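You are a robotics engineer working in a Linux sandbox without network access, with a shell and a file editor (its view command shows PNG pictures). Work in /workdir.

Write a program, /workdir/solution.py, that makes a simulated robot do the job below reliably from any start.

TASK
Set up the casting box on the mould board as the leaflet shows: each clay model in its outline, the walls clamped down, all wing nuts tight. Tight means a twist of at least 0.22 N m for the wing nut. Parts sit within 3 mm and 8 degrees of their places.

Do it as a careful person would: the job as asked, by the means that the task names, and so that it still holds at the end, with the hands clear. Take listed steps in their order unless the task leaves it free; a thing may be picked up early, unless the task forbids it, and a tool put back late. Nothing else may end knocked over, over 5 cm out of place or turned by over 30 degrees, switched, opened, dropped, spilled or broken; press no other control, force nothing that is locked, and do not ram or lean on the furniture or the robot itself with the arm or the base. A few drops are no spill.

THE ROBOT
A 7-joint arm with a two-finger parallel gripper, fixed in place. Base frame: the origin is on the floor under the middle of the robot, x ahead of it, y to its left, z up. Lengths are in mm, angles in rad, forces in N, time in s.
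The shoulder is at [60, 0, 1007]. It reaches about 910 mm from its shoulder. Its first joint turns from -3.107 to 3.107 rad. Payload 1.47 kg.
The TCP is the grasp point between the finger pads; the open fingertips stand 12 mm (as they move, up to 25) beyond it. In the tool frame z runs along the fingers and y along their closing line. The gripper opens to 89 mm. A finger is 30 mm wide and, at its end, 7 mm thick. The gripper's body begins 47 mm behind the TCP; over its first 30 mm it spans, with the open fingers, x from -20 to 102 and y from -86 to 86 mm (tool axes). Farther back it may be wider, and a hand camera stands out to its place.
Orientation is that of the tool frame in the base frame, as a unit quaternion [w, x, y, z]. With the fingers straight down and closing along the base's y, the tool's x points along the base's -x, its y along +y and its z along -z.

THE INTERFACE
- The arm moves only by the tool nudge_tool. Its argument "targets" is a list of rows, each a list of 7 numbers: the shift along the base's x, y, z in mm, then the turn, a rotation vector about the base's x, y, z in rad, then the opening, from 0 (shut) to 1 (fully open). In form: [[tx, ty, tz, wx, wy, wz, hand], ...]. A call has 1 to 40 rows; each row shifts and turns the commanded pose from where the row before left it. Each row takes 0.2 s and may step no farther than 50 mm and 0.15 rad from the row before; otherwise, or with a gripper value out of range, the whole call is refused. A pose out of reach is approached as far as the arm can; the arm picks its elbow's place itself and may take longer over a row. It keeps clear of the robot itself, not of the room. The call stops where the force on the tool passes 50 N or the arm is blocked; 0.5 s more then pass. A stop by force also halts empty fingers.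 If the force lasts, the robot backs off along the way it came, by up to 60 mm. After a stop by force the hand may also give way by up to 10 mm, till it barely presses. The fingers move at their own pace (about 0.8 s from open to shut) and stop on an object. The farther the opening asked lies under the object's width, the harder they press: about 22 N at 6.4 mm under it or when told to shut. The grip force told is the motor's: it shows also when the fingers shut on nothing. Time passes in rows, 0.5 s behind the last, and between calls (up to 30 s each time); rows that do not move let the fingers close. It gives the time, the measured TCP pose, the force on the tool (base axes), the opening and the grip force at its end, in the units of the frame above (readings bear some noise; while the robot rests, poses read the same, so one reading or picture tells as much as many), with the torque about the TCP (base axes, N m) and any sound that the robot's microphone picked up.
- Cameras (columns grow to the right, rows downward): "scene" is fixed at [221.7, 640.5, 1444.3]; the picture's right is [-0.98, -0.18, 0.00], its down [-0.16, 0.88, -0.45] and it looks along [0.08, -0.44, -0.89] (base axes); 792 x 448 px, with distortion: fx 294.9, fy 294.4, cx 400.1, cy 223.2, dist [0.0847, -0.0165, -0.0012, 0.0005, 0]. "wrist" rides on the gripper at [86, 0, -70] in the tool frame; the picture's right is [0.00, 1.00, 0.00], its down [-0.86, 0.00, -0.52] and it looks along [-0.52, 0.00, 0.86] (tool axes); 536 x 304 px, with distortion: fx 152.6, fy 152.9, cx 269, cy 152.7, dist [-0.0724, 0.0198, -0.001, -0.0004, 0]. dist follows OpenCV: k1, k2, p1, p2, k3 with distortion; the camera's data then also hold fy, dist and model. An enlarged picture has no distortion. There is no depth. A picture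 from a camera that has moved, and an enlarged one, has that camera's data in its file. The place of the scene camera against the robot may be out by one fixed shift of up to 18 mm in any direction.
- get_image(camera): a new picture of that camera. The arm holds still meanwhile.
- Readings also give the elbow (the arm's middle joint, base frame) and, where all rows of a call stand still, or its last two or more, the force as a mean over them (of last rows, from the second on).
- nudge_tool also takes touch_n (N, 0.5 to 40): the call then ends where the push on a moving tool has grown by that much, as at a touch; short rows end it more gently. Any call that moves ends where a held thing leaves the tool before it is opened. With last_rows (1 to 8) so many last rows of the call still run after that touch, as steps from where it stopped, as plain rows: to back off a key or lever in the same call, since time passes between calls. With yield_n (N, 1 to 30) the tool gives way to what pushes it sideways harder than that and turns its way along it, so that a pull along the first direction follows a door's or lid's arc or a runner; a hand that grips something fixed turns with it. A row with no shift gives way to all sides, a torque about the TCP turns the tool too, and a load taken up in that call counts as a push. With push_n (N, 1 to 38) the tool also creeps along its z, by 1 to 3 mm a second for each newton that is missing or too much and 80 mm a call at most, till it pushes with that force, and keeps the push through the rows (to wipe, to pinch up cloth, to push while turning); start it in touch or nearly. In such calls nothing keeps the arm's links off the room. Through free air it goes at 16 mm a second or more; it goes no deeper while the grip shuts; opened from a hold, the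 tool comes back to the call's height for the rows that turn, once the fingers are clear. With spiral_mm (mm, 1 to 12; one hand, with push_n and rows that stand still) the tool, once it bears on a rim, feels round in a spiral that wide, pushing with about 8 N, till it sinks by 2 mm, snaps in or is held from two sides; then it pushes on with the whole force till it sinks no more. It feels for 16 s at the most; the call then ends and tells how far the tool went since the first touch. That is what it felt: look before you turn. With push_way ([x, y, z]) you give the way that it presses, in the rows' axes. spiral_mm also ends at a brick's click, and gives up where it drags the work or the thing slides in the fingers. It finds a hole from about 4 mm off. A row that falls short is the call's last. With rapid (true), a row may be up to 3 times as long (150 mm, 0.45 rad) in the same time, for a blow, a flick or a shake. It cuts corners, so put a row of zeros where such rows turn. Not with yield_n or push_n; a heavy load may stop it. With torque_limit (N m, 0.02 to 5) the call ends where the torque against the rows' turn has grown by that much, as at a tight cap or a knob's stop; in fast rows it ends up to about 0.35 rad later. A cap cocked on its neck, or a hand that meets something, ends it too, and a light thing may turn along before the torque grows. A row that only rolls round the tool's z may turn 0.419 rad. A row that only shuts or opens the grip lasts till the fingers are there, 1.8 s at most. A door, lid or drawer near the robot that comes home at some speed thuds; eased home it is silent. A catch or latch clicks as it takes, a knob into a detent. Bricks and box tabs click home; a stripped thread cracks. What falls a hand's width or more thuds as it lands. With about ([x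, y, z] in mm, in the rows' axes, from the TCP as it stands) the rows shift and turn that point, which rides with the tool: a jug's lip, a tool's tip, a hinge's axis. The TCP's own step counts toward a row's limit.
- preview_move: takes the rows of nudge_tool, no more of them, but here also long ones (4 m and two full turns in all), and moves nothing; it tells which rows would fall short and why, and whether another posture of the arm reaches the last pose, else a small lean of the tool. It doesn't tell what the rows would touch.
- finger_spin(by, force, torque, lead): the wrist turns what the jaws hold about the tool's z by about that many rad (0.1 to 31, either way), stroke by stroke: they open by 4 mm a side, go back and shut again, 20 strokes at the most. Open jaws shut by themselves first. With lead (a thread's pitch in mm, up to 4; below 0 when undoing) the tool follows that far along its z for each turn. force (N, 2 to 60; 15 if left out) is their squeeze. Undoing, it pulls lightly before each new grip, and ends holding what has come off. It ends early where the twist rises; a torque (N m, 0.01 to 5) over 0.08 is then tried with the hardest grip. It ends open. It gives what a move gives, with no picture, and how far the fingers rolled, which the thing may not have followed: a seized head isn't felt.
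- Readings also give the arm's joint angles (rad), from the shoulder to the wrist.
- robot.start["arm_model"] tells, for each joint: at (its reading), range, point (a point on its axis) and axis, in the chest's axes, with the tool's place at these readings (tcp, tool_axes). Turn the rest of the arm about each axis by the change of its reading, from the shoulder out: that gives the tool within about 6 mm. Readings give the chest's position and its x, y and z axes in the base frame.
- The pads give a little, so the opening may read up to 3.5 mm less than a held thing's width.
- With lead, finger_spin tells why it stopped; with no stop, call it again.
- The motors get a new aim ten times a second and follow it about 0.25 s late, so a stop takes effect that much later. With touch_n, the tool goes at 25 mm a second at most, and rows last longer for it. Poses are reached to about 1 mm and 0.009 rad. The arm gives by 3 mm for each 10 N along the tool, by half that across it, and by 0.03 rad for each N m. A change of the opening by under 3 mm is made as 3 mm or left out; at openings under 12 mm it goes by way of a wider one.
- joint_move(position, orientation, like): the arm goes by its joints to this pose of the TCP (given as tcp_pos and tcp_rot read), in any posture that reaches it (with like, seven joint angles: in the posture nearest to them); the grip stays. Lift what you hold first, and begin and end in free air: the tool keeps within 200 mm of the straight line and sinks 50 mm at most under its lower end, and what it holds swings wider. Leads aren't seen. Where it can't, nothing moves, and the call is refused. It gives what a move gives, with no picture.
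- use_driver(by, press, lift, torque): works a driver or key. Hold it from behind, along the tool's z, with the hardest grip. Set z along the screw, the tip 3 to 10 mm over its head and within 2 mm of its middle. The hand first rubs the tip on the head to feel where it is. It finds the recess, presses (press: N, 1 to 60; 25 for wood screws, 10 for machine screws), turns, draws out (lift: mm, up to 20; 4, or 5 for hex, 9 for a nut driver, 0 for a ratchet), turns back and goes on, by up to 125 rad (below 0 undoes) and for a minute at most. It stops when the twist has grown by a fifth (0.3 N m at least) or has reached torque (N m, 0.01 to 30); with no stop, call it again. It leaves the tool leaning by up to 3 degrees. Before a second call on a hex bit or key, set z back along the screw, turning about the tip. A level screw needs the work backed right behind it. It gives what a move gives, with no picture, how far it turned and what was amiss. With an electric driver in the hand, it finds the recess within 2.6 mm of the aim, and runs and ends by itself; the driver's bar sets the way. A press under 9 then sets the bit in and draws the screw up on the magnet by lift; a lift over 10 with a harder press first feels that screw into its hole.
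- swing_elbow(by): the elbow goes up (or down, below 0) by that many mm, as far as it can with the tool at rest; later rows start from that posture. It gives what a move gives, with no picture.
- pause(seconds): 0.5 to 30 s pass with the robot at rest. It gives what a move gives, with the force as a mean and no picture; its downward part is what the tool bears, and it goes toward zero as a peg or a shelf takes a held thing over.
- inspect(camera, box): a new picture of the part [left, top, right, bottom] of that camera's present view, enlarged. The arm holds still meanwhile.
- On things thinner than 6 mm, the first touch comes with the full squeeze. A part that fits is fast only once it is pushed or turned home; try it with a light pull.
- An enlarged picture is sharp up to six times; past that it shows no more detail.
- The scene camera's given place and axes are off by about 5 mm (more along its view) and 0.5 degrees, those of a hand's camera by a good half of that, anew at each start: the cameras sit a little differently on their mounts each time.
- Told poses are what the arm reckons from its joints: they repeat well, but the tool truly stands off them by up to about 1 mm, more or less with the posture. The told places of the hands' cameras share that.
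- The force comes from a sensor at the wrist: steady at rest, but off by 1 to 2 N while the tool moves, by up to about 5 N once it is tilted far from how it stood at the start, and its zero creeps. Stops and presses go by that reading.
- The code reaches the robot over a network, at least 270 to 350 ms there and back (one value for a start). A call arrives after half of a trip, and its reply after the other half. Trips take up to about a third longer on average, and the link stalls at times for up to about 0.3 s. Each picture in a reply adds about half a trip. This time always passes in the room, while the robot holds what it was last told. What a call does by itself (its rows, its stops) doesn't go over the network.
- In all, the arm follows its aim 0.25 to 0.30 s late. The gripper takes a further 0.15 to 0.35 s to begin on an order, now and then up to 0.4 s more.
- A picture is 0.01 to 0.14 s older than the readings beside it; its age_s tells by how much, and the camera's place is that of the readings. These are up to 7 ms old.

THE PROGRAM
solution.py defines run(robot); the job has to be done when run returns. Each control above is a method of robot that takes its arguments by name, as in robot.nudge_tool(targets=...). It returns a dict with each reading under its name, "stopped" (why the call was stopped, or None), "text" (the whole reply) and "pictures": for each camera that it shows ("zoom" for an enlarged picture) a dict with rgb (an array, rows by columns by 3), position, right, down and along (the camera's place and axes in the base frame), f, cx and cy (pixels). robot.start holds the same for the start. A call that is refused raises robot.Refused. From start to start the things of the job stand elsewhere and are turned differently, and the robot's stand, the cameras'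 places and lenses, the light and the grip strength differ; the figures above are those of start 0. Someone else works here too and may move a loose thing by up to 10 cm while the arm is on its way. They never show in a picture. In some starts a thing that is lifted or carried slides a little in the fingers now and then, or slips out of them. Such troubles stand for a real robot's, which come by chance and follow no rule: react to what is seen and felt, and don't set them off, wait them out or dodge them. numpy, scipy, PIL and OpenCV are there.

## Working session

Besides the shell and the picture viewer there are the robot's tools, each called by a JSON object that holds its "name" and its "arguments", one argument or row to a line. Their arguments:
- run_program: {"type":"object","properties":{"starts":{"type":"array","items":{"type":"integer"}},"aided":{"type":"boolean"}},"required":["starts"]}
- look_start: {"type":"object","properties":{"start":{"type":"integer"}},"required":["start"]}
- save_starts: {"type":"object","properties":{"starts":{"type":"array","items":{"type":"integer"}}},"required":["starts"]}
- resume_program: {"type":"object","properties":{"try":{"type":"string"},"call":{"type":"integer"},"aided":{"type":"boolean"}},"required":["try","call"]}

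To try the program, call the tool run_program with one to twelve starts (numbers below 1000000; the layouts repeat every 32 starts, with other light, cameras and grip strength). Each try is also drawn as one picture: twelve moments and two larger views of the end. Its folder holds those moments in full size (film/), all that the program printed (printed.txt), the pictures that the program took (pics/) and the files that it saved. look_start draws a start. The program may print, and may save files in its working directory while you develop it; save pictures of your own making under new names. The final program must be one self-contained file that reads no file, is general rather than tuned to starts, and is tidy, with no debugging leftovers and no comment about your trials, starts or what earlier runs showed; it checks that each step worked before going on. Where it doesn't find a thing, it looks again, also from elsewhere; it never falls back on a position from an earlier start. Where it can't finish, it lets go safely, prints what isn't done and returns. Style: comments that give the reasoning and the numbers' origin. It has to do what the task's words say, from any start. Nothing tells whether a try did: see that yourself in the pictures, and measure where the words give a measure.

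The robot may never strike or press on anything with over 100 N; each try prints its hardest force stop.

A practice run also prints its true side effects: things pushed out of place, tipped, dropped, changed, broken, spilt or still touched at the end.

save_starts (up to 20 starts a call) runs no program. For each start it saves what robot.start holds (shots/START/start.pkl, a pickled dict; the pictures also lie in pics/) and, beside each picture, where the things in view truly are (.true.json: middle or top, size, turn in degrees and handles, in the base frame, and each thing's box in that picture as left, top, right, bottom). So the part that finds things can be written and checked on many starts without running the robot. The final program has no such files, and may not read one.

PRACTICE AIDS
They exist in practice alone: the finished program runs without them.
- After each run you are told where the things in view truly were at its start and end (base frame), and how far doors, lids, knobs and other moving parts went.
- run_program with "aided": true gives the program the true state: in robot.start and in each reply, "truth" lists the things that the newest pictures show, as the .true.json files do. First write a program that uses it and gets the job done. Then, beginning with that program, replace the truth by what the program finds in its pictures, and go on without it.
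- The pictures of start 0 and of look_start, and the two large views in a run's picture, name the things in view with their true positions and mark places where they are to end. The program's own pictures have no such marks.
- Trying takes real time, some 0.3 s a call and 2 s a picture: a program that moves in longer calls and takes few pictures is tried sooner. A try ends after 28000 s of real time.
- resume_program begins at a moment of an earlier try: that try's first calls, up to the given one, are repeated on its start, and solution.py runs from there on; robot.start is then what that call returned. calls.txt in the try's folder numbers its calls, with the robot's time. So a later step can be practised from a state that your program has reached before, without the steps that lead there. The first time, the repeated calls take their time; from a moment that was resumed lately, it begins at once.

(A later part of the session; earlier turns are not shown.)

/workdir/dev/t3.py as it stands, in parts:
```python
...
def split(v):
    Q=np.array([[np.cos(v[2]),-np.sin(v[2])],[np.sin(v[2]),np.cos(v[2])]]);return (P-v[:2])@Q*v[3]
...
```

```bash
cd /workdir && cat dev/p8.py dev/p9.py
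```

```text
# ---------------------------------------------------------------------------
# Taking things and putting them in their places.
# ---------------------------------------------------------------------------
# How far above its place a part first meets what takes it (a model meets its pegs).
ENTRY = {"long wall": GROOVE_DEPTH, "short wall": WALL_HEIGHT, "bar": STUD_TOP - WALL_TOP,
         "washer": STUD_TOP - WALL_TOP - BAR_THICK, "nut": 10.5, **dict.fromkeys(MODELS, 11.0)}
# In how many turns about the vertical a part fits its place.
SYMMETRY = {**dict.fromkeys(MODELS, 1), "leaf": 2, "long wall": 2, "short wall": 2, "bar": 2, "washer": 8, "nut": 24}
# A nut that is tipped up this far, to 25 degrees from upright, falls onto its foot: its balance point is at 40.
# Tipped farther, the wrist would touch the table.
TIPPING = np.radians(65)


class Fitter(Finder):
    def choose(self, thing, grasps, goals=(), wrist=0.0):
        """The best free grasp, and the best of the goals for it, or None. wrist: its best angle at the goal."""
        whole = self.bench.heights(6)
        maps = [(self.bench.heights(margin, thing), cost) for margin, cost in ((7, 0), (4, 0.7), (2, 2))]

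        def trouble(T, fingers, gap, wrist):
            fingers = apply(T, fingers)
            cost = next((cost for heights, cost in maps if heights.room(fingers) > 0.3), np.inf)
            if cost == np.inf or whole.room(self.hand_points(T, gap)) < 4:
                return np.inf
            in_reach = self.reaches(T) and self.reaches(shifted(T, UP * 50))
            return cost + 0.3 * abs(self.arm.polar(T)[3] - wrist) if in_reach else np.inf

        least, best = np.inf, None
        for grasp in sorted(grasps, key=lambda grasp: grasp.cost):
            cost = grasp.cost + trouble(grasp.T, grasp.fingers, grasp.gap, 0) if grasp.cost < least else np.inf
            for goal in (goals or [None]) if cost < least else []:
                total, gap = cost, round(grasp.width + 8)
                if goals:
                    fingers = np.vstack([finger_points(round(grasp.width)), finger_points(gap)])
                    total += trouble(goal @ inv(grasp.hold), fingers, gap, wrist)
                if total < least:
                    least, best = total, (grasp, goal)
        return best

    def pick(self, thing, grasp):
        arm = self.arm
        thing.bad_grasps.append(yaw_of(grasp.T))    # until it has held
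        arm.set_gap(grasp.gap)
        height = np.ptp(apply(thing.T, thing.shape.vertices)[:, 2])
        self.travel(shifted(grasp.T, UP * (height - tip_height(thing) + 12)))
        if self.lower(grasp.T, 3.5, 4) > 2.5:
            raise Failed(f"a finger met something on the way down to the {thing.kind}")
        arm.set_gap(0)
        if abs(arm.gap - grasp.width) > 4:
            raise Failed(f"the jaws shut to {arm.gap:.0f} mm, the {thing.kind} measures {grasp.width:.0f}")
        self.held, self.hold, self.width = thing, grasp.hold, arm.gap
        self.rise(30)
        thing.bad_grasps.pop()

    def release(self, play=4.0, rise=60.0):
        self.held = None
        self.arm.set_gap(self.arm.gap + 2 * play)
        if rise:
            self.rise(rise)

    def free_spot(self, poses_at, again=False):
        """The nearest tool pose with the held thing on a free part of the table.

        poses_at(point) gives the tool poses to try with the TCP over a point.
        again: the hand must be able to take the thing from there, as its next step needs it.
        """
        arm, bench, thing = self.arm, self.bench, self.held
        # The wide margin leaves room for the fingers on any side afterwards.
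        wide, near = bench.heights(32, thing), bench.heights(10, thing)

        def free(T):
            return near.room(self.hand_points(T, 60)) > 4

        spots = [arm.cartesian([bearing, radius, bench.table + 60, 0, 0, 0])[:3, 3]
                 for radius in range(380, 661, 20) for bearing in np.arange(-1.5, 2.4, 0.05)]
        for spot in sorted(spots, key=lambda spot: np.linalg.norm(spot - arm.T[:3, 3])):
            for T in poses_at(spot) if wide.room(spot[None]) > 59 and bench.on_table([spot], 10) else []:
                T = shifted(T, UP * (bench.table - apply(T @ self.hold, thing.shape.vertices)[:, 2].min()))
                left = Thing(thing.kind, T @ self.hold)
                if (wide.room(apply(left.T, thing.shape.point)) > -1 and free(T)
                        and bench.on_table(box(thing.shape.vertices, left.T, 0), 10)):
                    if not again or any(abs(arm.polar(grasp.T)[3]) < 2.2 and free(grasp.T) and self.reaches(grasp.T)
                                        for grasp in next_grasps(left)):
                        return T
        raise Failed(f"no free spot for the {thing.kind}")

    def put_down(self, T, play, rise):
        """From just above T, lowers the held thing until the table takes it, and lets it go."""
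        if self.lower(shifted(T, -UP * 8), 1.5, 2.5) > 8 + 4:
            self.bench.clutter.append((self.held.shape, self.held.T))
            raise Failed(f"something lies where the {self.held.kind} was to go")
        self.release(play, rise)

    def set_aside(self):
        """Puts the held thing down where the upright hand reaches it easily."""
        arm = self.arm

        def poses_at(spot):
            swing = arm.polar(flat(*spot) @ FINGERS_DOWN)[0] - arm.polar(arm.T)[0]
            turns = (0, 0.5, -0.5, 1, -1, 1.5, -1.5)
            return filter(self.reaches, (flat(*spot, swing + turn) @ pose(turn=rotvec(arm.T)) for turn in turns))

        T = self.free_spot(poses_at, again=True)
        self.travel(shifted(T, UP * 20))
        self.put_down(T, 7, 60)

    def fetch(self, thing):
        """Moves a thing from where it can't be taken properly, leaning the hand as little as its reach needs."""
        for along, across in ((0, 0), (0.2, 0), (0.35, 0), (0.5, 0), (0, 0.14), (0.35, 0.14), (0.55, 0.14), (0.7, 0.2)):
            best = self.choose(thing, fetching_grasps(thing, along, across))
            if best:
                self.pick(thing, best[0])
                self.set_aside()
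                return True
        return False

    def make_way(self, thing):
        """Gets a thing, or else a neighbour that hems it in, onto a free spot."""
        if self.fetch(thing):
            return
        thing.bad_grasps.append(0.0)
        for other in sorted(self.bench.loose(), key=lambda t: np.linalg.norm(t.centre - thing.centre))[1:4]:
            if "wall" not in other.kind and self.locate(other) and self.fetch(other):
                return
        raise Failed(f"the {thing.kind} can't be taken where it lies")

    def stand_up(self, nut, grasp):
        """Tips a lying nut onto its foot: the hand leans over, in the arm's own plane, and lets it go on the table."""
        self.pick(nut, grasp)

        def poses_at(spot):
            T = self.tool_pose(spot, 0, TIPPING)
            return [T] if self.arm.posture(T) is not None and self.arm.radius(spot) > 510 else []

        tipped = self.free_spot(poses_at)
        above = self.tool_pose(tipped[:3, 3] + UP * 100, 0)
        self.travel(above)
        if abs(self.arm.joints[2]) > 0.1:
            self.arm.straighten(above)
        try:
            self.move(shifted(tipped, UP * 100))
            self.move(shifted(tipped, UP * 12))
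            self.put_down(tipped, 7.5, 0)
            nut.T = flat(*nut.T[:2, 3], self.bench.table, yaw_of(nut.T))
        finally:
            self.arm.move(shifted(tipped, UP * 100), 20)
            self.arm.move(above)

    def measure_hold(self):
        """Finds how the held thing really sits in the jaws."""
        thing, tool = self.held, self.arm.T
        shape, axes, expected = thing.shape, tool[:3, :3], tool @ self.hold
        picture = self.look(box(shape.vertices, expected, 14))
        # The jaws square and centre a flat-sided thing; the rest is as the grasp left it.
        firm = (3, 0.3, 0.7, 0.004, 0.01, 0.003) if thing.long else (2.5, 1, 0.7, 0.02, 0.02, 0.1)
        fit = refine(shape, expected, [picture], firm, axes)
        # It may also have slid along the pads, or turned between them.
        pitches, yaws = (np.arange(-0.2, 0.21, 0.02), [0]) if thing.long else [np.arange(-0.3, 0.31, 0.1)] * 2
        pad = pose((0, 0, tip_length(self.width) - 6))
        poses = [tool @ pad @ pose(turn=(0, pitch, yaw)) @ inv(pad) @ self.hold for pitch in pitches for yaw in yaws]
        for guess in sweep(shape, poses, grid(axes[:, 0], axes[:, 2], 14, 8, 1), [picture], 0.7):
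            slid = refine(shape, guess, [picture], np.multiply(firm, (1, 1, 4, 1, 4, 1)), axes)
            if slid.support > fit.support + 0.06:
                fit = slid
        if fit.support < 0.45:
            raise Failed(f"the {thing.kind} doesn't sit in the jaws as it should")
        self.hold = inv(tool) @ fit.T
        return fit

    def seat(self, goal):
        """Lowers the held part into its place. It is in when the hand gets within 2 mm of the place's height."""
        arm, kind = self.arm, self.held.kind
        for _ in range(3):
            self.travel(shifted(goal @ inv(self.hold), UP * (ENTRY[kind] + 12)))
            self.measure_hold()
            home = goal @ inv(self.hold)
            self.move(shifted(home, UP * (ENTRY[kind] + 5)))
            for step, touch in ((2, 3), (1.5, 7)):
                if arm.T[2, 3] - home[2, 3] > 0.8:
                    self.lower(shifted(home, -UP * 4), step, touch)
            for _ in range(3):
                if arm.T[2, 3] - home[2, 3] > 2:    # it rests on a rim
                    arm.rows([STILL] * 2, push_n=8, spiral_mm=3, push_way=[0, 0, -1])
                    self.check_grip()
            if arm.T[2, 3] - home[2, 3] <= 2:
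                return
            self.rise(home[2, 3] + ENTRY[kind] + 12 - arm.T[2, 3])
        raise Failed(f"the {kind} doesn't go into its place")

    def sits(self, thing, picture=None):
        """Whether a part is seen at its pose, within 2.3 mm and 5 degrees, from here or from another side."""
        for wrist in (None, 0.8, -0.8):
            if wrist:
                self.go_to_view(thing.centre, 210 if thing.long else 150, wrist)
            if wrist or not picture:
                picture = self.look(box(thing.shape.vertices, thing.T, 12))
            fit = refine(thing.shape, thing.T, [picture], (3, 3, 0.2, 0.003, 0.003, 0.1),
                         screens=self.bench.screens(thing))
            off = difference(fit.T, thing.T, np.eye(3))
            if fit.support > 0.5 and np.linalg.norm(off[:3]) < 2.3 and abs(off[5]) < 0.09:
                return True
        return False

    def clear_hand(self):
        """After any trouble: ends with the jaws empty and above the things."""
        self.arm.aim = self.arm.T
        if not self.held:
            self.arm.set_gap(self.arm.gap + 8)
        heights = self.bench.heights(2, self.held)
        self.rise(np.clip(25 - heights.room(self.moving_points(self.arm.T)), 0, 70))
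        if self.held:
            self.set_aside()


# ---------------------------------------------------------------------------
# The wing nuts, and the job as a whole.
# ---------------------------------------------------------------------------
SNUG, TIGHT = 0.15, 0.4    # N m; the job asks for 0.22, and the wrist's reading is good to 0.04
TWIST_RATE = 8.0    # N m for each rad that the hand turns against a seated nut (it feels like 6 to 10)


class Job(Fitter):
    clamped = False

    def grip_nut(self, nut, across_wings, way=1):
        """The tool pose that takes a nut on its stud, with the wrist wound back for a turn this way."""
        width, tips, turn = (NUT_SPAN, 5.0, np.pi / 2) if across_wings else (2 * NUT_HUB, 3.0, 0)
        poses = [nut.T @ flat(0, 0, tips + tip_length(width), turn + half) @ FINGERS_DOWN for half in (0, np.pi)]
        return min(poses, key=lambda T: (way * self.arm.polar(T)[3] + WRIST_LIMIT) % (2 * np.pi))

    def regrip(self, nut, across_wings, way=1):
        """Opens past the wings, winds the wrist back and shuts again."""
        arm, T = self.arm, self.grip_nut(nut, across_wings, way)
        back = arm.polar(arm.aim)[3] - arm.polar(T)[3]
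        count = int(abs(back) / 0.4) + 1    # a row that only rolls may turn 0.419 rad
        steps = [STILL, difference(T @ flat(0, 0, 0, back), arm.aim, np.eye(3))]
        steps += [np.r_[0, 0, 0, 0, 0, back / count]] * count + [STILL] * 2
        arm.rows(steps + [STILL] * 2, [NUT_SPAN + 10] * len(steps) + [0] * 2)
        if arm.stopped or arm.gap < 2 * NUT_HUB - 4:
            raise Failed("the jaws didn't get hold of a nut on its stud")
        self.hold = inv(T) @ nut.T

    def turn_nut(self, nut, angle, pace, **options):
        """Turns the gripped nut down its thread (up, below 0), in strokes; says whether the twist stopped it."""
        arm, way = self.arm, np.sign(angle)
        while way * angle > 0.01:
            stroke = min(way * angle, WRIST_LIMIT - way * arm.polar(arm.aim)[3])
            if stroke < min(way * angle, 1.0):
                self.regrip(nut, arm.gap > 30, way)
                continue
            start, wrist = arm.aim @ self.hold, arm.polar(arm.aim)[3]
            turns = way * np.linspace(0, stroke, int(stroke / pace) + 2)[1:]
            arm.follow([start @ flat(0, 0, -PITCH * a / 2 / np.pi, -a) @ inv(self.hold) for a in turns], **options)
            turned = arm.polar(arm.aim)[3] - wrist
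            nut.T = nut.T @ flat(0, 0, -PITCH * turned / 2 / np.pi, -turned)
            if arm.stopped:
                return True
            angle -= turned
        return False

    def screw_on(self, nut, seat):
        """Starts the nut that rests on its stud's thread, and runs it down to 1 mm above its washer."""
        arm, top = self.arm, self.arm.T[2, 3]
        for _ in range(4):
            # The arm gives by 2.5 mm under 5 N: so much it presses while turning, and then pulls.
            arm.move(shifted(arm.aim, -UP * 2.5))
            self.turn_nut(nut, 4.8, 0.14)
            low = arm.T[2, 3]
            arm.move(shifted(arm.aim, UP * 5.5))
            caught = arm.T[2, 3] - low < 1.5
            self.check_grip()
            arm.move(shifted(arm.aim, UP * (low - arm.aim[2, 3])))
            nut.T[2, 3] = seat[2, 3] + THREAD_START - (top - low)
            if caught:
                self.held, nut.placed = None, True
                self.regrip(nut, True)
                self.turn_nut(nut, (nut.T[2, 3] - seat[2, 3] - 1) / PITCH * 2 * np.pi, 0.4)
                return
        raise Failed("the nut doesn't take the thread")

    def reach_nut(self, nut):
        """Looks how a nut stands on its stud, and brings the open jaws down beside the flats of its wings."""
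        self.arm.set_gap(NUT_SPAN + 10)
        self.travel(shifted(self.grip_nut(nut, False), UP * 32))
        picture, screens = self.look(box(nut.shape.vertices, nut.T, 14)), self.bench.screens(nut)
        poses = [nut.T @ flat(0, 0, 0, yaw) for yaw in np.arange(-1.6, 1.6, 0.08)]
        fit = max((refine(nut.shape, T, [picture], (0.4, 0.4, 2, 0.003, 0.003, 0.1), screens=screens)
                   for T in sweep(nut.shape, poses, grid(UP, UP, 8, 0, 1), [picture], 0.7, screens)),
                  key=lambda fit: fit.support)
        if fit.support < 0.5:
            nut.T = nut.T @ flat(0, 0, 0, 1.0)    # so that the next look comes from another side
            raise Failed("a nut isn't seen on its stud")
        nut.T = flat(*nut.T[:2, 3], fit.T[2, 3], yaw_of(fit.T))
        if self.lower(self.grip_nut(nut, False), 4, 4) > 2.5:
            raise Failed("a finger met something beside a nut")

    def tighten(self, place, twist, undo=0.0):
        """Turns a nut until it withstands a twist while the hand rests, and then back by undo.

        The jaws take the hub, and when that slips they come up against the flats of the wings.
        """
        arm, nut, seat = self.arm, self.bench.part_at("nut", place), (self.bench.board @ place)[2, 3]
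        self.reach_nut(nut)
        zero = arm.torque[2]
        self.regrip(nut, False)
        for _ in range(40):
            felt = arm.torque[2] - zero
            if felt >= twist or nut.T[2, 3] < seat - 3:
                break
            if felt < 0.05 and not self.turn_nut(nut, np.pi, 0.1, torque_limit=0.13):
                continue
            # A stop lets the twist go again, so the rest is done in steps that can't overshoot by much.
            self.turn_nut(nut, (twist + 0.1 - felt) / TWIST_RATE, 0.04)
        if felt < twist:
            raise Failed("a nut turns on without getting tight")
        if nut.T[2, 3] > seat + 3:    # a picture tells the height within 1.2 mm
            raise Failed("a nut has jammed above its washer")
        if undo:
            self.turn_nut(nut, -undo, 0.14)
        self.release(8)
        return True

    def clamp(self):
        """Tightens the two nuts of each bar by turns.

        A bar rocks on its wall: the first nut levers the far end up until the second nut stops it.
        So the first is eased again, by the 0.8 rad that the wings have between the jaws and 1 rad
        more, which lets the second bring the bar down level. The last round proves that all four hold.
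        """
        places = KIT["nut"]
        for first, second in (places[::2], places[1::2]):
            self.persist(self.tighten, first, SNUG, 1.8)
            for place in (second, first):
                self.persist(self.tighten, place, TIGHT)
        for place in places[::-1]:
            self.persist(self.tighten, place, TIGHT)
        self.clamped = True

    def install(self, kind, place):
        """Takes a part one step toward its place; says whether it is there."""
        if self.bench.part_at(kind, place):
            return True
        goal = self.bench.board @ place
        entry = shifted(goal, UP * THREAD_START) if kind == "nut" else goal
        goals = [entry @ flat(0, 0, 0, 2 * np.pi * i / SYMMETRY[kind]) for i in range(SYMMETRY[kind])]
        thing = self.find(kind, goal[:3, 3])
        lying = kind == "nut" and not upright(thing)
        best = self.choose(thing, next_grasps(thing), () if lying else goals, -WRIST_LIMIT * (kind == "nut"))
        if not best:
            self.make_way(thing)
        elif lying:
            self.stand_up(thing, best[0])
        else:
            self.pick(thing, best[0])
            self.seat(best[1])
            thing.T = best[1].copy()
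            if kind == "nut":
                self.screw_on(thing, goal)
            self.release(rise=100 if thing.long else 60)
            if not thing.placed and not self.sits(thing):
                raise Failed(f"the {kind} isn't seen in its place")
            thing.placed = True
        return thing.placed

    def persist(self, step, *arguments):
        """Repeats a step until it says that it is done, freeing the hand after any trouble."""
        trouble = None
        for _ in range(12):
            try:
                if trouble:
                    self.clear_hand()
                    trouble = None
                if step(*arguments):
                    return
            except Failed as failure:
                trouble = failure
                print(f"Trying again: {trouble}.")
        raise trouble or Failed("a part can't be brought to where the hand can take it")

    def assemble(self, kinds):
        for kind in kinds:
            for place in KIT[kind]:
                self.persist(self.install, kind, place)

    def review_models(self):
        """Says whether all models are still in their outlines; any that isn't is put in again."""
        board = self.bench.board
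        self.arm.set_gap(FULL_GAP)
        self.go_to_view(board[:3, 3], 230, out=0.17)
        picture = self.look(box(OUTLINES.point, board, 12))
        models = [thing for thing in self.bench.things if thing.kind in MODELS]
        for model in models:
            model.placed = model.placed and self.sits(model, picture)
        if all(model.placed for model in models):
            return True
        self.assemble(MODELS)
        return False

    def run(self):
        self.find_board()
        for tiles in TILES:
            if self.missing():
                self.survey(tiles)
        self.assemble(MODELS)
        self.persist(self.review_models)
        self.assemble(KIT)
        self.clamp()
        self.persist(self.review_models)    # this also leaves the open hand well above the box

    def give_up(self, trouble):
        """Lets go safely and tells what is left to do."""
        left = ["everything"]
        if self.bench:
            with contextlib.suppress(Failed):
                self.clear_hand()
            if self.held:    # there was no way to a free spot: it goes down gently where it is
                with contextlib.suppress(Failed):
                    self.lower(flat(0, 0, self.bench.table), 4, 3)
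                    self.release()
            left = [f"a {kind}" for kind, places in KIT.items() for place in places
                    if not self.bench.part_at(kind, place)] + ["tightening the nuts"] * (not self.clamped)
        print(f"Stopped, because {trouble}. Not done: {', '.join(left) or 'the last check'}.")


def run(robot):
    job = Job(robot)
    try:
        job.run()
        print("The casting box is set up and clamped.")
    except Failed as trouble:
        job.give_up(trouble)
```

```bash
cd /workdir && cat dev/dbg.py dev/mkres.py dev/tr.py dev/s.sh; cat dev/all.py; ls runs | tail -30
```

```text
# ---- development trace ----
import pickle,time as _time,traceback
np.set_printoptions(precision=1,suppress=True,linewidth=220)
_S=dict(calls=0,t=0,shots=[],job=None,states={},depth=0)
class _Spy:
    def __init__(s,r): s.r=r;s.start=r.start;s.Refused=r.Refused
    def __getattr__(s,n):
        def f(**k):
            d=getattr(s.r,n)(**k);_S['calls']+=1;_S['t']=d.get('t',_S['t']);st=d.get('stopped')
            extra=[l for l in d['text'].split('\n') if any(w in l for w in('sound','heard','spiral','felt','short','reach','thud','crack','click'))]
            if n!='inspect' and (extra or (st and 'as much as was asked' not in st and 'by the amount asked' not in st) or 'push_n' in k): _log('  !',n,{a:b for a,b in k.items() if a!='targets'} if n=='nudge_tool' else '',(st or '')[:160],[e[:200] for e in extra if e[:30]!=(st or '')[:30]],'gap',d.get('finger_gap'),'F',d.get('force'))
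            return d
        return f
def _log(*a): print('%4d %4.0f'%(_S['calls'],_S['t']),*a)
def _d(A,B,axes=np.eye(3)): return difference(A,B,axes)*[1,1,1,57.3,57.3,57.3]
def _state(j): return dict(c=j.correction,B=j.bench.board,things=[(t.kind,t.T.copy(),t.placed) for t in j.bench.things],rack=[T for _,T in j.bench.rack],ground=j.bench.ground,mount=j.mount,ceiling=j.ceiling,aim=j.arm.aim,hand=j.arm.hand,pictures={k:{a:b for a,b in v.items() if a!='rgb'} for k,v in j.pictures.items()})
def _wrap(name,after):
    f=getattr(Job,name)
    def g(s,*a,**k):
        pre=(s.hold,a[0].T.copy() if a and hasattr(a[0],'kind') else None);r=f(s,*a,**k);after(s,r,pre,*a,**k);return r
    setattr(Job,name,g)
_wrap('calibrate',lambda s,r,p,*a:_log('cal',s.correction[:3,3],np.degrees(rotvec(s.correction)).round(2).tolist(),s.bench.board[:3,3],'%.2f'%np.degrees(yaw_of(s.bench.board))))
_wrap('survey',lambda s,r,p,*a,**k:(_log('survey missing',s.missing()),_S['states'].setdefault('survey',_state(s))))
_wrap('locate',lambda s,r,p,t:_log('locate',t.kind,r,t.centre,'moved %.1f'%np.linalg.norm(t.T[:3,3]-p[1][:3,3]),'merit',_S.get('merit'),'r %.0f'%s.arm.radius(t.centre)))
_wrap('pick',lambda s,r,p,t,g:_log('pick',t.kind,'w %.1f gap %.1f play %.1f'%(g.width,s.arm.gap,(g.gap-g.width)/2),'polar',s.arm.polar(g.T)[3:].round(2).tolist(),'J3 %.2f'%s.arm.joints[2]))
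_wrap('measure_hold',lambda s,r,p:_log(' hold',_d(s.hold,p[0]),'sup %.2f'%r.support))
_wrap('lower',lambda s,r,p,T,st,to:_log('  lower %.1f'%r,bool(s.arm.stopped),'err',_d(s.arm.T,s.arm.aim)[[0,1,5]].round(2).tolist()) if s.held else (_log('  lower(pick) %.1f'%r) if s.arm.stopped else None))
_wrap('seat',lambda s,r,p,g:_log(' seated',_d(s.arm.T@s.hold,g,g[:3,:3]),'F',s.arm.force))
_wrap('sits',lambda s,r,p,t,*a:_log(' sits',t.kind,r,_S.get('fit')))
_wrap('set_aside',lambda s,r,p:_log(' aside',s.arm.T[:3,3]))
_wrap('stand_up',lambda s,r,p,n,g:_log(' stood',n.centre,s.arm.joints))
_wrap('turn_nut',lambda s,r,p,n,a,pace,**k:_S.setdefault('tw',[]).append(('%.2f'%s.arm.torque[2] if abs(a)<1 else '|' if r else '~')) if s.arm.gap<30 else _log('  turn %.2f'%a,r,'z %.2f'%(n.T[2,3]-s.bench.board[2,3]-66),'tcp %.1f'%(s.arm.T[2,3]-s.bench.board[2,3]),'gap',s.arm.gap,'F',s.arm.force,'M %.2f'%s.arm.torque[2]))
_wrap('reach_nut',lambda s,r,p,n:_log('reach nut z %.2f'%(n.T[2,3]-s.bench.board[2,3]-66),_d(n.T,p[1]),'M %.2f'%s.arm.torque[2]))
_wrap('tighten',lambda s,r,p,pl,*a:(_log('== tight',a,'z %.2f'%(s.bench.part_at('nut',pl).T[2,3]-s.bench.board[2,3]-66),'twists',' '.join(_S.pop('tw',[]))),_S['states'].update({_S['calls']:_state(s)})))
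def _inst(s,r,p,k,pl):
    if _S['calls'] not in _S['states']:
        _S['states'][_S['calls']]=_state(s)
        if r: _log('== installed',k)
_wrap('install',_inst)
def _look(s,pic,p,pts): _S['shots'].append(dict(call=_S['calls'],rgb=pic.rgb,f=pic.f,centre=pic.centre,told=pic.told,T=s.arm.T,gap=s.arm.gap,hold=s.hold if s.held else None,kind=s.held and s.held.kind))
_wrap('look',_look)
_find=Search.find
def _f(s,*a,**k):
    r=_find(s,*a,**k);_S['merit']=[round(float(m),2) for m,_ in sorted(r,key=lambda x:-x[0])[:2]];return r
Search.find=_f
_refine=refine
def refine(sh,T,*a,**k):
    r=_refine(sh,T,*a,**k);_S['fit']='%s sup %.2f'%(_d(r.T,T),r.support);return r
_F=Failed.__init__
def _fi(s,*a): _F(s,*a);_log('  FAILED',*a)
Failed.__init__=_fi
_run=run
def run(robot):
    try: _run(_Spy(robot))
    finally:
        _log('end, cpu %.0f'%_time.process_time());pickle.dump(dict(shots=_S['shots'],states=_S['states']),open('trace.pkl','wb'))
"""python3 dev/mkres.py RUN KEY [extra.py] : builds solution.py that resumes from a saved state"""
import sys,pickle,base64,re,subprocess,glob
run,key=sys.argv[1],sys.argv[2]
tr=pickle.load(open(f'runs/{run}/trace.pkl','rb'))
print(list(tr['states']))
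st=tr['states'][key if key=='survey' else int(key)]
if 'pictures' not in st:
    n=int(re.search(r'start(\d+)',run).group(1))
    s=pickle.load(open(f'shots/{n}/start.pkl','rb'))
    st['pictures']={k:{a:b for a,b in v.items() if a!='rgb'} for k,v in s['pictures'].items()}
blob=base64.b64encode(pickle.dumps(st)).decode()
src=f'''
import base64
_ST=pickle.loads(base64.b64decode("{blob}"))
def _restore(robot):
    j=Job.__new__(Job);j.arm=Arm(robot);s=_ST
    j.pictures={{k:dict(v,rgb=np.zeros((304,536,3) if k=='wrist' else (448,792,3),np.uint8)) for k,v in s['pictures'].items()}}
    j.mount,j.correction,j.ceiling=s['mount'],s['c'],s['ceiling'];j.held=j.hold=j.width=None
    j.bench=Bench(s['B'],j.arm.shoulder)
    for k,T,pl in s['things']:
        t=Thing(k,T);t.placed=pl;j.bench.add(t)
    j.bench.rack=[(RACK,T) for T in s['rack']];j.bench.ground=s['ground'];j.arm.aim=s['aim'];j.arm.hand=s['hand']
    _S['calls']={key if key!='survey' else 0}
    return j
def _main(j): j.assemble(KIT);j.clamp();j.persist(j.review_models)
def _run(robot):
    try: _main(_restore(robot))
    except Failed as e: print('Not done:',e)
'''
if len(sys.argv)>3: src+=open(sys.argv[3]).read()
parts=''.join(open(f).read() for f in sorted(glob.glob('dev/p[0-9].py')))
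open('solution.py','w').write(parts+open('dev/dbg.py').read()+src)
subprocess.run('python3 -c "import solution"',shell=True)
from all import *
def load(run): return pickle.load(open(f'runs/{run}/trace.pkl','rb'))
def pic_of(s,c):
    d=dict(rgb=s['rgb'],f=s['f'][0],fy=s['f'][1],cx=s['centre'][0]+.5,cy=s['centre'][1]+.5,right=s['told'][:3,0],down=s['told'][:3,1],along=s['told'][:3,2],position=s['told'][:3,3])
    return Picture(d,c,[(finger_shape(round(s['gap']+2)),s['T'])])
def bench_of(st):
    b=Bench(st['B'],np.array([60.,0,1007]))
    for k,T,pl in st['things']:
        t=Thing(k,T);t.placed=pl;b.add(t)
    b.rack=[(RACK,T) for T in st['rack']]
    return b
def sheet(ims,cols,path='/tmp/m.png'):
    h,w=ims[0].shape[:2];ims=[cv2.resize(i,(w,h)) for i in ims]
    while len(ims)%cols: ims.append(np.zeros_like(ims[0]))
    cv2.imwrite(path,np.vstack([np.hstack(ims[i:i+cols]) for i in range(0,len(ims),cols)]))
def label(im,t): cv2.putText(im,str(t),(5,20),0,0.6,(0,255,255),2);return im
s () 
{ 
    echo "== $1";
    sed -n "$2p" runs/021_start$1/printed.txt | grep -v '^Trying' | sed -e "s/; the commanded pose is now the measured one//" -e "s/nudge_tool {'push_n': 8, 'spiral_mm': 3, 'push_way': \[0, 0, -1\]}/SPIRAL/" | cut -c1-170
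}
import pickle,sys,json,glob,time,os
_here=os.path.dirname(os.path.abspath(__file__))
for _f in sorted(glob.glob(_here+'/p[0-9].py')): exec(compile(open(_f).read(),_f,'exec'))
from mont import mont
np.set_printoptions(precision=2,suppress=True,linewidth=200)
def draw(pic,items,screens=(),k=2,crop=None):
    im=cv2.resize(pic.rgb[...,::-1],None,fx=k,fy=k,interpolation=cv2.INTER_CUBIC)
    for sh,T in items:
        s=sh.edges_seen(T,pic,screens)
        for u in (pic.project(apply(T,sh.point[s]))+.5)*k-.5: cv2.circle(im,(int(round(u[0])),int(round(u[1]))),1 if k>1 else 0,(0,255,0),-1)
    if crop: im=im[:,crop[0]*k:crop[1]*k]
    return im
def truth(n):
    out={}
    for f in glob.glob('shots/%d/pics/*.true.json'%n):
        for t in json.load(open(f))['things']: out[(t['name'],tuple(t['centre']))]=t
    return list(out.values())
004_start0
005_start0
006_start0
007_start0
008_start0
009_start0
010_start0
011_start0
012_start0
013_start0
014_start0
014_start14
014_start4
015_start0
015_start14
015_start4
016_start11
016_start14
017_start0
018_start0
019_start0
020_start0
021_start1
021_start2
021_start3
021_start4
021_start5
021_start6
021_start7
021_start8
```

```bash
cd /workdir && for n in 1 2 4 7 8; do echo "=== $n"; grep -n -A14 -E 'pick nut .*' runs/021_start$n/printed.txt | grep -E 'hold|lower|SPIRAL|spiral|seated|turn|FAILED|stood|installed' | sed -e "s/; the commanded pose is now the measured one//" -e "s/nudge_tool {'push_n': 8, 'spiral_mm': 3, 'push_way': \[0, 0, -1\]}/SPIRAL/" | cut -c1-150 | head -48; done
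```

```text
=== 1
129- 283  673   lower 8.3 True err [0.72, 0.2, -0.05]
130- 286  682  stood [569.2 130.  751. ] [ 0.2  0.3  0.1  2.  -0.   0.9  0. ]
133- 297  708  hold [ 0.2 -0.8 -0.1 -0.1  0.1  6.2] sup 0.94
134- 299  713   lower 9.1 True err [-0.01, -0.55, -0.03]
135- 300  715   lower 4.0 True err [0.39, -1.05, -0.03]
136- 300  715  seated [ 1.2  0.   0.   0.  -0.1 -0. ] F [ 0.4 -2.1  0.4]
137- 302  724   turn 4.80 False z 6.75 tcp 100.9 gap 40.0 F [1.9 0.3 2.3] M 0.01
138- 322  802   turn 26.64 False z 1.00 tcp 94.9 gap 41.2 F [-1.9 -1.7  0.2] M -0.01
139- 324  806 == installed nut
142- 335  841   lower 8.2 True err [0.75, -0.36, 0.03]
143- 338  849  stood [614.2 111.5 751. ] [ 0.1  0.4  0.1  1.8 -0.   0.9  0. ]
146- 349  875  hold [ 0.4 -0.1 -0.2  0.5  0.4  0.2] sup 0.95
147- 351  879   lower 14.1 True err [-0.34, -0.11, -0.01]
148- 352  882   lower 4.0 True err [-0.74, -0.21, -0.01]
149- 352  882  seated [ 0.4 -0.6  0.   0.1 -0.1 -0. ] F [-0.7  0.   0.5]
150- 354  892   turn 4.80 False z 6.74 tcp 101.5 gap 41.2 F [-0.8 -0.8  4.1] M 0.03
151- 376  979   turn 30.66 False z 1.00 tcp 95.0 gap 41.2 F [0.1 3.1 0. ] M 0.00
152- 378  982 == installed nut
155- 389 1013   lower 7.2 True err [-0.35, 0.14, -0.02]
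156- 392 1022  stood [578.3  78.4 751. ] [ 0.4  0.3 -0.3  2.   0.1  0.9 -0.1]
160- 407 1055  hold [ 0.3  0.  -0.2 -0.2  0.3  0.6] sup 0.94
161- 409 1061   lower 4.2 True err [-0.08, 0.23, -0.08]
162- 409 1061  seated [-0.2  0.2  0.2  0.2  0.1 -0.1] F [-0.7  0.3 -0.3]
163- 411 1070   turn 4.80 False z 6.74 tcp 101.6 gap 41.2 F [-1.3 -0.6  3. ] M 0.02
164- 433 1153   turn 30.16 False z 1.00 tcp 95.6 gap 41.2 F [-0.7 -0.7  0.3] M -0.06
165- 435 1156 == installed nut
168- 446 1190   lower 8.1 True err [0.35, -0.07, 0.09]
169- 449 1198  stood [624.5  28.  751. ] [ 0.1  0.4 -0.1  1.8  0.   0.9 -0. ]
172- 458 1219  hold [ 0.2  0.   0.3  0.1 -0.1  0.7] sup 0.94
173- 460 1223   lower 14.0 True err [0.24, -0.11, -0.19]
174- 461 1225   lower 13.4 True err [0.74, -0.01, -0.19]
175- 462 1227   ! SPIRAL stopped in row 2: it sank and bears again, or is held from two sides [] gap 41.2 F [-0.3, 0.2, -0.1]
176- 463 1229  seated [ 0.3 -0.6 -0.4 -0.  -0.4 -0.2] F [-0.5  0.4  0. ]
177- 465 1238   turn 4.80 False z 6.74 tcp 100.8 gap 40.8 F [-2.2 -0.8  3.4] M 0.01
178- 485 1315   turn 26.64 False z 1.00 tcp 95.1 gap 41.2 F [-2.9  3.   0.1] M 0.02
179- 487 1319 == installed nut
185- 589 1532   FAILED a nut turns on without getting tight
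=== 2
153- 343  840   lower 8.1 True err [0.24, -0.43, -0.06]
157- 356  871   lower 7.7 True err [0.11, 0.07, 0.02]
158- 359  879  stood [607.2 139.8 751. ] [ 0.2  0.4  0.1  1.8 -0.   0.9  0. ]
161- 370  906  hold [ 0.7  0.   0.2  0.3 -0.2 -0.4] sup 0.96
162- 372  912   lower 4.4 True err [-0.36, 0.08, -0.06]
163- 372  912  seated [-0.  -0.3  0.4 -0.  -0.2 -0.1] F [ 0.1 -0.2  0.6]
164- 374  922   turn 4.80 False z 6.74 tcp 101.8 gap 41.2 F [ 0.6 -1.1  3.7] M 0.05
165- 394  999   turn 28.15 False z 1.00 tcp 95.6 gap 41.2 F [-1.5  0.9  2.1] M -0.01
166- 396 1002 == installed nut
169- 407 1031   lower 7.6 True err [0.93, 0.27, 0.05]
170- 410 1039  stood [581.4 161.2 751. ] [ 0.5  0.3 -0.2  1.9  0.1  0.9 -0. ]
174- 425 1071  hold [ 0.6 -0.1 -0.4  0.   0.2  0.4] sup 0.95
175- 427 1076   lower 4.5 True err [0.39, -0.04, -0.03]
176- 427 1076  seated [ 0.2  0.4  0.5 -0.1 -0.2 -0. ] F [ 0.1 -1.   0.6]
177- 429 1086   turn 4.80 False z 6.74 tcp 101.3 gap 41.2 F [-0.9 -0.9  3.1] M 0.04
178- 449 1162   turn 27.65 False z 1.00 tcp 95.3 gap 41.2 F [-0.9 -0.7  2.9] M -0.03
179- 451 1166 == installed nut
182- 463 1201   lower 8.0 True err [0.27, 0.07, -0.03]
183- 466 1209  stood [622.3  56.7 751. ] [ 0.1  0.4 -0.   1.8  0.   0.9 -0. ]
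187- 481 1243  hold [-0.2 -0.  -0.2  0.  -0.1 -0.1] sup 0.95
188- 483 1248   lower 4.5 True err [0.09, -0.13, -0.04]
189- 483 1248  seated [ 0.1  0.2  0.5 -0.1 -0.1 -0.1] F [-0.1 -0.7  0.9]
190- 485 1258   turn 4.80 False z 6.75 tcp 101.9 gap 41.2 F [-1.  -2.4  3.7] M 0.06
191- 507 1340   turn 29.66 False z 1.00 tcp 95.3 gap 41.2 F [-2.7 -2.2  1.5] M 0.04
192- 509 1344 == installed nut
195- 519 1369   lower 8.4 True err [-0.06, 0.42, -0.06]
199- 532 1405   lower 7.3 True err [0.48, -0.07, -0.07]
200- 535 1414  stood [698.3  96.2 751. ] [ 0.1  0.7  0.   1.4 -0.   1.1  0. ]
203- 544 1435  hold [ -0.3  -0.1   0.4   0.8   0.4 -23.4] sup 0.90
204- 546 1441   lower 3.7 True err [0.57, -0.0, 0.12]
205- 546 1441  seated [ 0.   0.6 -0.3 -0.1 -0.1  0.1] F [-0.3 -1.1  1.1]
207- 549 1447   FAILED the nut slipped out of the fingers
209- 551 1450   FAILED the arm didn't arrive: it fell short
213- 568 1500   FAILED the jaws shut to 0 mm, the nut measures 42
216- 576 1520   FAILED the jaws shut to 0 mm, the nut measures 42
=== 4
136- 299  740   lower 8.3 True err [0.31, -0.19, -0.11]
140- 312  777   FAILED the nut slipped out of the fingers
146- 329  817  hold [-0.   0.2 -9.7 -0.4  0.5 14. ] sup 0.81
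147- 331  821   lower 15.4 True err [0.3, -0.01, 0.05]
148- 332  823   lower 15.2 True err [0.3, 0.09, 0.05]
149- 333  828   ! SPIRAL stopped in row 2: it sank and bears again, or is held from two sides [] gap 41.2 F [0.5, 0.5, 0.0]
150- 334  830  seated [-0.3 -1.4 -0.1  0.5 -0.   0.2] F [ 0.1  0.7 -0.3]
151- 337  841   FAILED the nut slipped out of the fingers
156- 358  913   lower 8.6 True err [0.59, 0.0, 0.05]
157- 361  921  stood [ 494.5 -329.5  750.4] [-0.6  0.3 -0.1  1.9  0.   0.9 -0. ]
160- 370  942  hold [-0.4 -0.1 -0.   0.2 -0.   0.9] sup 0.95
161- 372  947   lower 14.4 True err [0.54, -0.18, -0.09]
162- 373  948   lower 14.4 True err [0.74, -0.18, -0.09]
163- 374  957   ! SPIRAL stopped in row 2: it sank and bears again, or is held from two sides [] gap 16.7 F [0.8, 0.3, 0.3]
164- 375  959   FAILED the nut slipped out of the fingers
170- 396 1018   lower 7.8 True err [0.3, -0.09, 0.0]
174- 409 1052   lower 7.6 True err [0.41, -0.16, 0.08]
175- 412 1061  stood [ 659.1 -289.2  750.4] [-0.4  0.8 -0.   1.2  0.   1.2 -0. ]
178- 416 1069   FAILED the arm didn't arrive: stopped in row 12: the force on the tool passed its limit at 50 N (the readings are from after the stop)
182- 429 1100   FAILED the nut slipped out of the fingers
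187- 449 1154   FAILED the jaws shut to 16 mm, the nut measures 42
192- 467 1205   FAILED the nut can't be taken where it lies
=== 7
138- 299  753   lower 8.1 True err [0.51, 0.35, -0.05]
142- 312  786   lower 8.3 True err [0.45, 0.16, 0.08]
143- 315  794  stood [638.4  87.6 750.6] [ 0.1  0.5  0.   1.7 -0.   1.   0. ]
146- 326  821  hold [-0.2  0.2 -0.4 -0.1  0.1  0.9] sup 0.93
147- 328  827   lower 3.8 True err [-0.07, 0.11, 0.04]
148- 328  827  seated [-0.1  0.1 -0.2 -0.   0.1  0.1] F [-0.1  0.1 -0.3]
149- 330  836   turn 4.80 False z 6.75 tcp 100.9 gap 41.1 F [-0.9 -0.7  2.5] M 0.04
150- 352  920   turn 29.15 False z 1.00 tcp 94.9 gap 41.1 F [ 0.7 -0.4 -0.6] M 0.01
151- 354  924 == installed nut
154- 365  952   lower 8.0 True err [0.01, 0.16, -0.07]
155- 368  960  stood [637.8  87.6 750.6] [ 0.2  0.5 -0.1  1.7  0.   1.  -0. ]
158- 379  986  hold [-0.2  0.3 -0.2  0.1  0.3  0.9] sup 0.96
159- 381  991   lower 4.1 True err [-0.14, 0.29, -0.17]
160- 381  991  seated [-0.1 -0.3  0.1 -0.  -0.3 -0.2] F [-0.3  0.2 -0.3]
161- 383 1001   turn 4.80 False z 6.75 tcp 101.2 gap 41.1 F [-3.4 -1.   2.5] M 0.04
162- 403 1078   turn 28.15 False z 1.00 tcp 95.4 gap 41.1 F [-0.1 -0.1  0.1] M -0.02
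163- 405 1081 == installed nut
166- 417 1117   lower 8.4 True err [0.48, 0.53, -0.04]
167- 420 1125  stood [638.5  87.8 750.6] [ 0.1  0.5  0.   1.7 -0.   1.   0. ]
171- 435 1160  hold [ -0.6   0.1  -0.4   0.2  -0.1 -23.8] sup 0.93
172- 437 1166   lower 4.5 True err [0.0, -0.02, -0.01]
173- 437 1166  seated [-0.1 -0.   0.5 -0.  -0.  -0. ] F [ 0.1 -0.2 -0.3]
174- 440 1177   FAILED the nut slipped out of the fingers
176- 442 1182   FAILED the arm didn't arrive: it fell short
181- 464 1247   lower 8.8 True err [0.82, -0.18, -0.21]
185- 478 1285   lower 8.2 True err [0.06, 0.07, -0.03]
186- 481 1293  stood [681.5  62.3 750.6] [ 0.1  0.6  0.   1.5  0.   1.1 -0. ]
189- 492 1320  hold [-0.2  0.1  0.1  0.6 -0.6  0.4] sup 0.97
190- 494 1324   lower 16.3 True err [-0.05, 0.11, 0.08]
191- 495 1325   lower 16.3 True err [-0.05, 0.11, -0.03]
192- 496 1333   ! SPIRAL stopped in row 2: it sank and bears again, or is held from two sides [] gap 41.1 F [0.4, -0.3, -0.6]
193- 498 1348   ! SPIRAL stopped in row 2: it sank and bears again, or is held from two sides [] gap 16.5 F [-0.1, -0.9, -0.5]
194- 499 1349   FAILED the nut slipped out of the fingers
200- 538 1459   FAILED the jaws shut to 0 mm, the nut measures 42
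=== 8
131- 291  704   lower 8.4 True err [0.1, 0.29, 0.04]
132- 294  712  stood [590.3 193.8 750.2] [ 0.4  0.4 -0.1  1.8  0.   0.9 -0. ]
136- 309  746  hold [ 0.5 -0.1  0.1 -0.1 -0.2  1.4] sup 0.93
137- 311  750   lower 14.3 True err [0.17, -0.08, 0.09]
138- 312  752   lower 13.8 True err [0.17, 0.02, 0.09]
139- 313  762   ! SPIRAL stopped in row 2: the held thing left the tool [] gap 16.3 F [-2.3, 5.1, -3.9]
140- 314  763   FAILED the nut slipped out of the fingers
144- 330  814   lower(pick) 6.0
145- 330  814   FAILED a finger met something on the way down to the nut
149- 344  852   lower 8.1 True err [0.51, 0.45, -0.09]
150- 347  860  stood [635.8 243.6 750.2] [ 0.4  0.6  0.   1.5 -0.   1.1  0. ]
153- 358  886  hold [ 0.2 -0.1 -0.1 -0.4 -0.1  0.3] sup 0.94
154- 360  890   lower 19.3 True err [0.35, 0.18, -0.1]
155- 361  892   lower 18.9 True err [0.15, -0.02, -0.1]
156- 362  902   ! SPIRAL stopped in row 2: the held thing left the tool [] gap 16.8 F [-1.6, 1.4, -1.1]
157- 363  904   FAILED the nut slipped out of the fingers
162- 386  977   lower 7.8 True err [0.13, -0.14, -0.07]
163- 389  985  stood [701.3  64.  750.2] [ 0.1  0.7 -0.   1.4  0.   1.1 -0. ]
166- 398 1008  hold [  0.1  -0.1  -0.5   0.   -0.2 -19.7] sup 0.95
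167- 400 1012   lower 18.6 True err [-0.33, 0.24, 0.17]
168- 401 1014   lower 18.1 True err [-0.73, 0.34, 0.17]
169- 402 1023   ! SPIRAL stopped in row 2: it sank and bears again, or is held from two sides [] gap 41.3 F [-0.9, -1.3, 0.2]
170- 404 1032   ! SPIRAL stopped in row 2: the held thing left the tool [] gap 9.1 F [0.3, 9.1, 5.5]
171- 405 1033   FAILED the nut slipped out of the fingers
173- 407 1037   FAILED the arm didn't arrive: it fell short
178- 430 1101   lower 8.3 True err [0.39, -0.03, 0.11]
179- 433 1110  stood [635.6 243.  750.2] [ 0.4  0.6  0.   1.5 -0.   1.1 -0. ]
182- 444 1135  hold [ 0.  -0.7 -0.4 -0.2  0.2  1.4] sup 0.94
183- 446 1138   lower 16.9 True err [-0.38, -0.17, 0.02]
184- 447 1140   lower 16.7 True err [-0.68, 0.13, 0.02]
185- 448 1153   ! SPIRAL  [] gap 41.3 F [0.9, -3.1, 5.0]
186- 449 1165   ! SPIRAL stopped in row 2: it sank and bears again, or is held from two sides [] gap 40.8 F [0.0, -0.7, 0.4]
187- 451 1184   ! SPIRAL  [] gap 40.8 F [1.5, -3.2, 8.3]
188- 452 1185   FAILED the arm didn't arrive: it fell short
190- 455 1195   lower 7.2 True err [-0.11, 0.11, 0.21]
194- 466 1224  hold [ 1.5 -0.3 -0.3 -0.1  0.  -0. ] sup 0.92
195- 468 1228   lower 16.4 True err [-0.38, 0.04, -0.11]
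196- 469 1230   lower 16.4 True err [-0.48, -0.16, -0.25]
197- 470 1239   ! SPIRAL stopped in row 2: it sank and bears again, or is held from two sides [] gap 41.3 F [-0.6, -0.6, -0.3]
198- 472 1258   ! SPIRAL  [] gap 39.6 F [3.3, -2.1, 6.2]
199- 473 1263   ! SPIRAL stopped in row 2: the held thing left the tool ['heard: thud'] gap 19.2 F [3.1, -1.5, -0.3]
200- 474 1264   FAILED the nut slipped out of the fingers
204- 484 1290   FAILED the nut slipped out of the fingers
```

```bash
cd /workdir && python3 - <<'E'
import re,collections
st=collections.defaultdict(list)
for n in (1,2,4,5,6,7,8):
    kind=None;cur=[]
    for l in open(f'runs/021_start{n}/printed.txt'):
        m=re.search(r'pick (.+?) w ',l)
        if m: kind=m.group(1);cur=[]
        if ' hold ' in l: cur=['H']
        m=re.search(r' lower ([-\d.]+)',l)
        if m and cur: cur.append(m.group(1))
        if 'spiral_mm' in l and cur: cur.append('S')
        if ('seated' in l or 'FAILED' in l) and cur:
            m=re.search(r'seated \[(.*?)\]',l)
            st[kind if kind in('long wall','short wall','bar','washer','nut') else 'model'].append(f"{n}:"+' '.join(cur[1:])+(' ['+' '.join(m.group(1).split()[:2])+']' if m else ' FAIL'));cur=[]
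for k,v in st.items():
    if k!='nut': print(k,' | '.join(v))
E
grep -h ' hold ' runs/021_start*/printed.txt | awk '{$1="";$2="";print}' | tr -d '[]' | awk '{ if ($2>1.5||$2<-1.5||$3>1||$3<-1||$4>1.2||$4<-1.2||$6>1.5||$6<-1.5||$7>5||$7<-5) print}'
```

```text
model 1:3.8 [-0.4 -0.] | 1:3.7 [0.1 -0.7] | 1:3.6 [-0.1 -0.2] | 1:3.9 [-0.2 0.2] | 1:3.4 [0.4 -0.1] | 1:4.0 [-0.1 0.] | 2:3.9 [0.2 -0.1] | 2:3.5 [0.3 0.] | 2:4.4 [-0.4 -0.2] | 2:4.1 [0.5 0.] | 2:3.6 [0.3 0.3] | 2:4.1 [-0.4 -0.4] | 4:3.7 [-0.5 0.] | 4:3.9 [0.2 0.2] | 4:3.5 [-0.2 -0.2] | 4:8.4 4.1 [-0.5 0.5] | 4:3.4 [0.3 0.3] | 4:9.1 3.9 [-0.2 -0.] | 5:4.1 [-0.4 0.6] | 5:3.3 [0.2 -0.1] | 5:3.4 [0.6 -0.2] | 5:4.5 [-0.1 0.2] | 5:3.9 [0.3 0.2] | 5:8.3 3.5 [0.4 -0.1] | 6:4.3 [0.1 0.3] | 6:3.9 [-0.5 0.1] | 6:3.6 [-0.3 0.1] | 6:4.3 [-0.7 0.2] | 6:3.5 [-0. 0.4] | 6:3.9 [0.1 -0.4] | 7:3.8 [-0.1 -0.] | 7:3.4 [0.3 0.] | 7:3.8 [0. 0.5] | 7:4.3 [-0.1 -0.3] | 7:4.1 [-0.4 0.4] | 7:3.6 [-0. -0.4] | 8:4.2 [-0.1 -0.1] | 8:3.8 [-0.3 0.6] | 8:4.1 [0.4 0.5] | 8:4.2 [-0.2 0.5] | 8:4.0 [0. -0.3] | 8:4.2 [-0.1 -0.1]
long wall 1:4.9 4.9 [-0.1 -0.1] | 1:5.6 5.1 [-0.3 -0.4] | 2:7.3 4.6 [-0.6 0.7] | 2:5.0 4.2 [0.4 0.1] | 4:4.9 4.9 [0.6 -0.1] | 4:5.1 5.1 [0.6 0.2] | 5:9.1 9.1 S S S [-4.6 0.2] | 5:6.3 5.9 [0.3 0.3] | 5:5.3 4.8 [0.1 -0.] | 6:4.6 [0.2 -0.7] | 7:4.8 4.5 [0.3 0.2] | 7:9.8 8.9 S [0.1 -1.] | 8:4.1 [0.1 0.5] | 8:8.6 5.0 [0.2 -0.4]
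short wall 1:6.6 6.3 S [-0.9 0.2] | 1:4.8 4.7 [0.8 0.1] | 2:5.4 5.5 [1.3 0.2] | 2:5.2 5.1 [0.9 0.2] | 4:4.6 [0.6 0.5] | 4:4.8 4.8 [0.4 -0.] | 5:5.0 4.2 [0.4 0.1] | 5:4.1 [0.3 -0.4] | 7:5.8 4.3 [0.8 -0.2] | 7:5.4 4.6 [1.4 -0.3] | 8:4.6 [0.3 0.3] | 8:5.5 5.2 [1.1 0.2]
bar 1:4.6 [0.1 0.4] | 1:4.7 [0.3 0.] | 2:4.7 [0. 0.3] | 2:4.3 [0.8 -0.3] | 4:4.3 [0.8 -0.3] | 4:4.5 [0.6 0.3] | 5:4.0 [0.1 0.] | 5:4.4 [0.2 -0.2] | 7:3.3 [0.5 0.] | 7:4.3 [0.9 0.5] | 8:4.8 [-0.1 -0.5] | 8:4.6 [0.2 0.3]
washer 1:3.5 [-0.1 0.2] | 1:3.7 [-0.2 0.1] | 1:4.2 [0.3 0.2] | 1:4.2 [-0. -0.2] | 2:4.2 [-0. -0.5] | 2:4.1 [-0. 0.2] | 2:4.6 [0.1 -0.3] | 2:3.9 [0. 0.6] | 4:4.1 [0.4 -0.4] | 4:29.0 5.4 [-0.3 -0.1] | 4:5.5 3.8 [0. 0.2] | 4:3.9 [0.9 -0.3] | 5:29.1 5.3 [-0.3 0.1] | 5:3.3 [-0.1 0.4] | 5:4.1 [-0.1 -0.3] | 5:4.0 [0.5 -0.7] | 7:4.0 [-0.1 0.] | 7:5.6 3.9 [0.4 0.5] | 7:4.4 [-0.4 -0.2] | 7:4.1 [0.6 0.] | 8:3.9 [-0.1 0.3] | 8:4.1 [0.1 0.1] | 8:5.7 3.7 [0.7 -0.1] | 8:4.3 [0.5 0.1]
  hold  0.2 -0.8 -0.1 -0.1 0.1 6.2 sup 0.94
  hold -1.8 0.5 1.9 -0.2 -4.3 0.8 sup 0.92
  hold  4. 0.2 5. 0.1 4. -0.  sup 0.89
  hold  -0.3 -0.1 0.4 0.8 0.4 -23.4 sup 0.90
  hold -0. 0.2 -9.7 -0.4 0.5 14.  sup 0.81
  hold  0.2 -0.3 0.5 -0.1 -2.2 0.4 sup 0.94
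  hold -0. -0.4 0.2 0.1 0.2 5.3 sup 0.90
  hold  3.2 -0.1 3.1 -0. 0.6 -0.  sup 0.79
  hold -0.6 -0.4 3.1 -0. 1.7 0.1 sup 0.87
  hold  0.5 0.4 2.6 0.1 2.3 -0.1 sup 0.85
  hold  -0.6 0.1 -0.4 0.2 -0.1 -23.8 sup 0.93
  hold  0.1 -0.1 -0.5 0. -0.2 -19.7 sup 0.95
```

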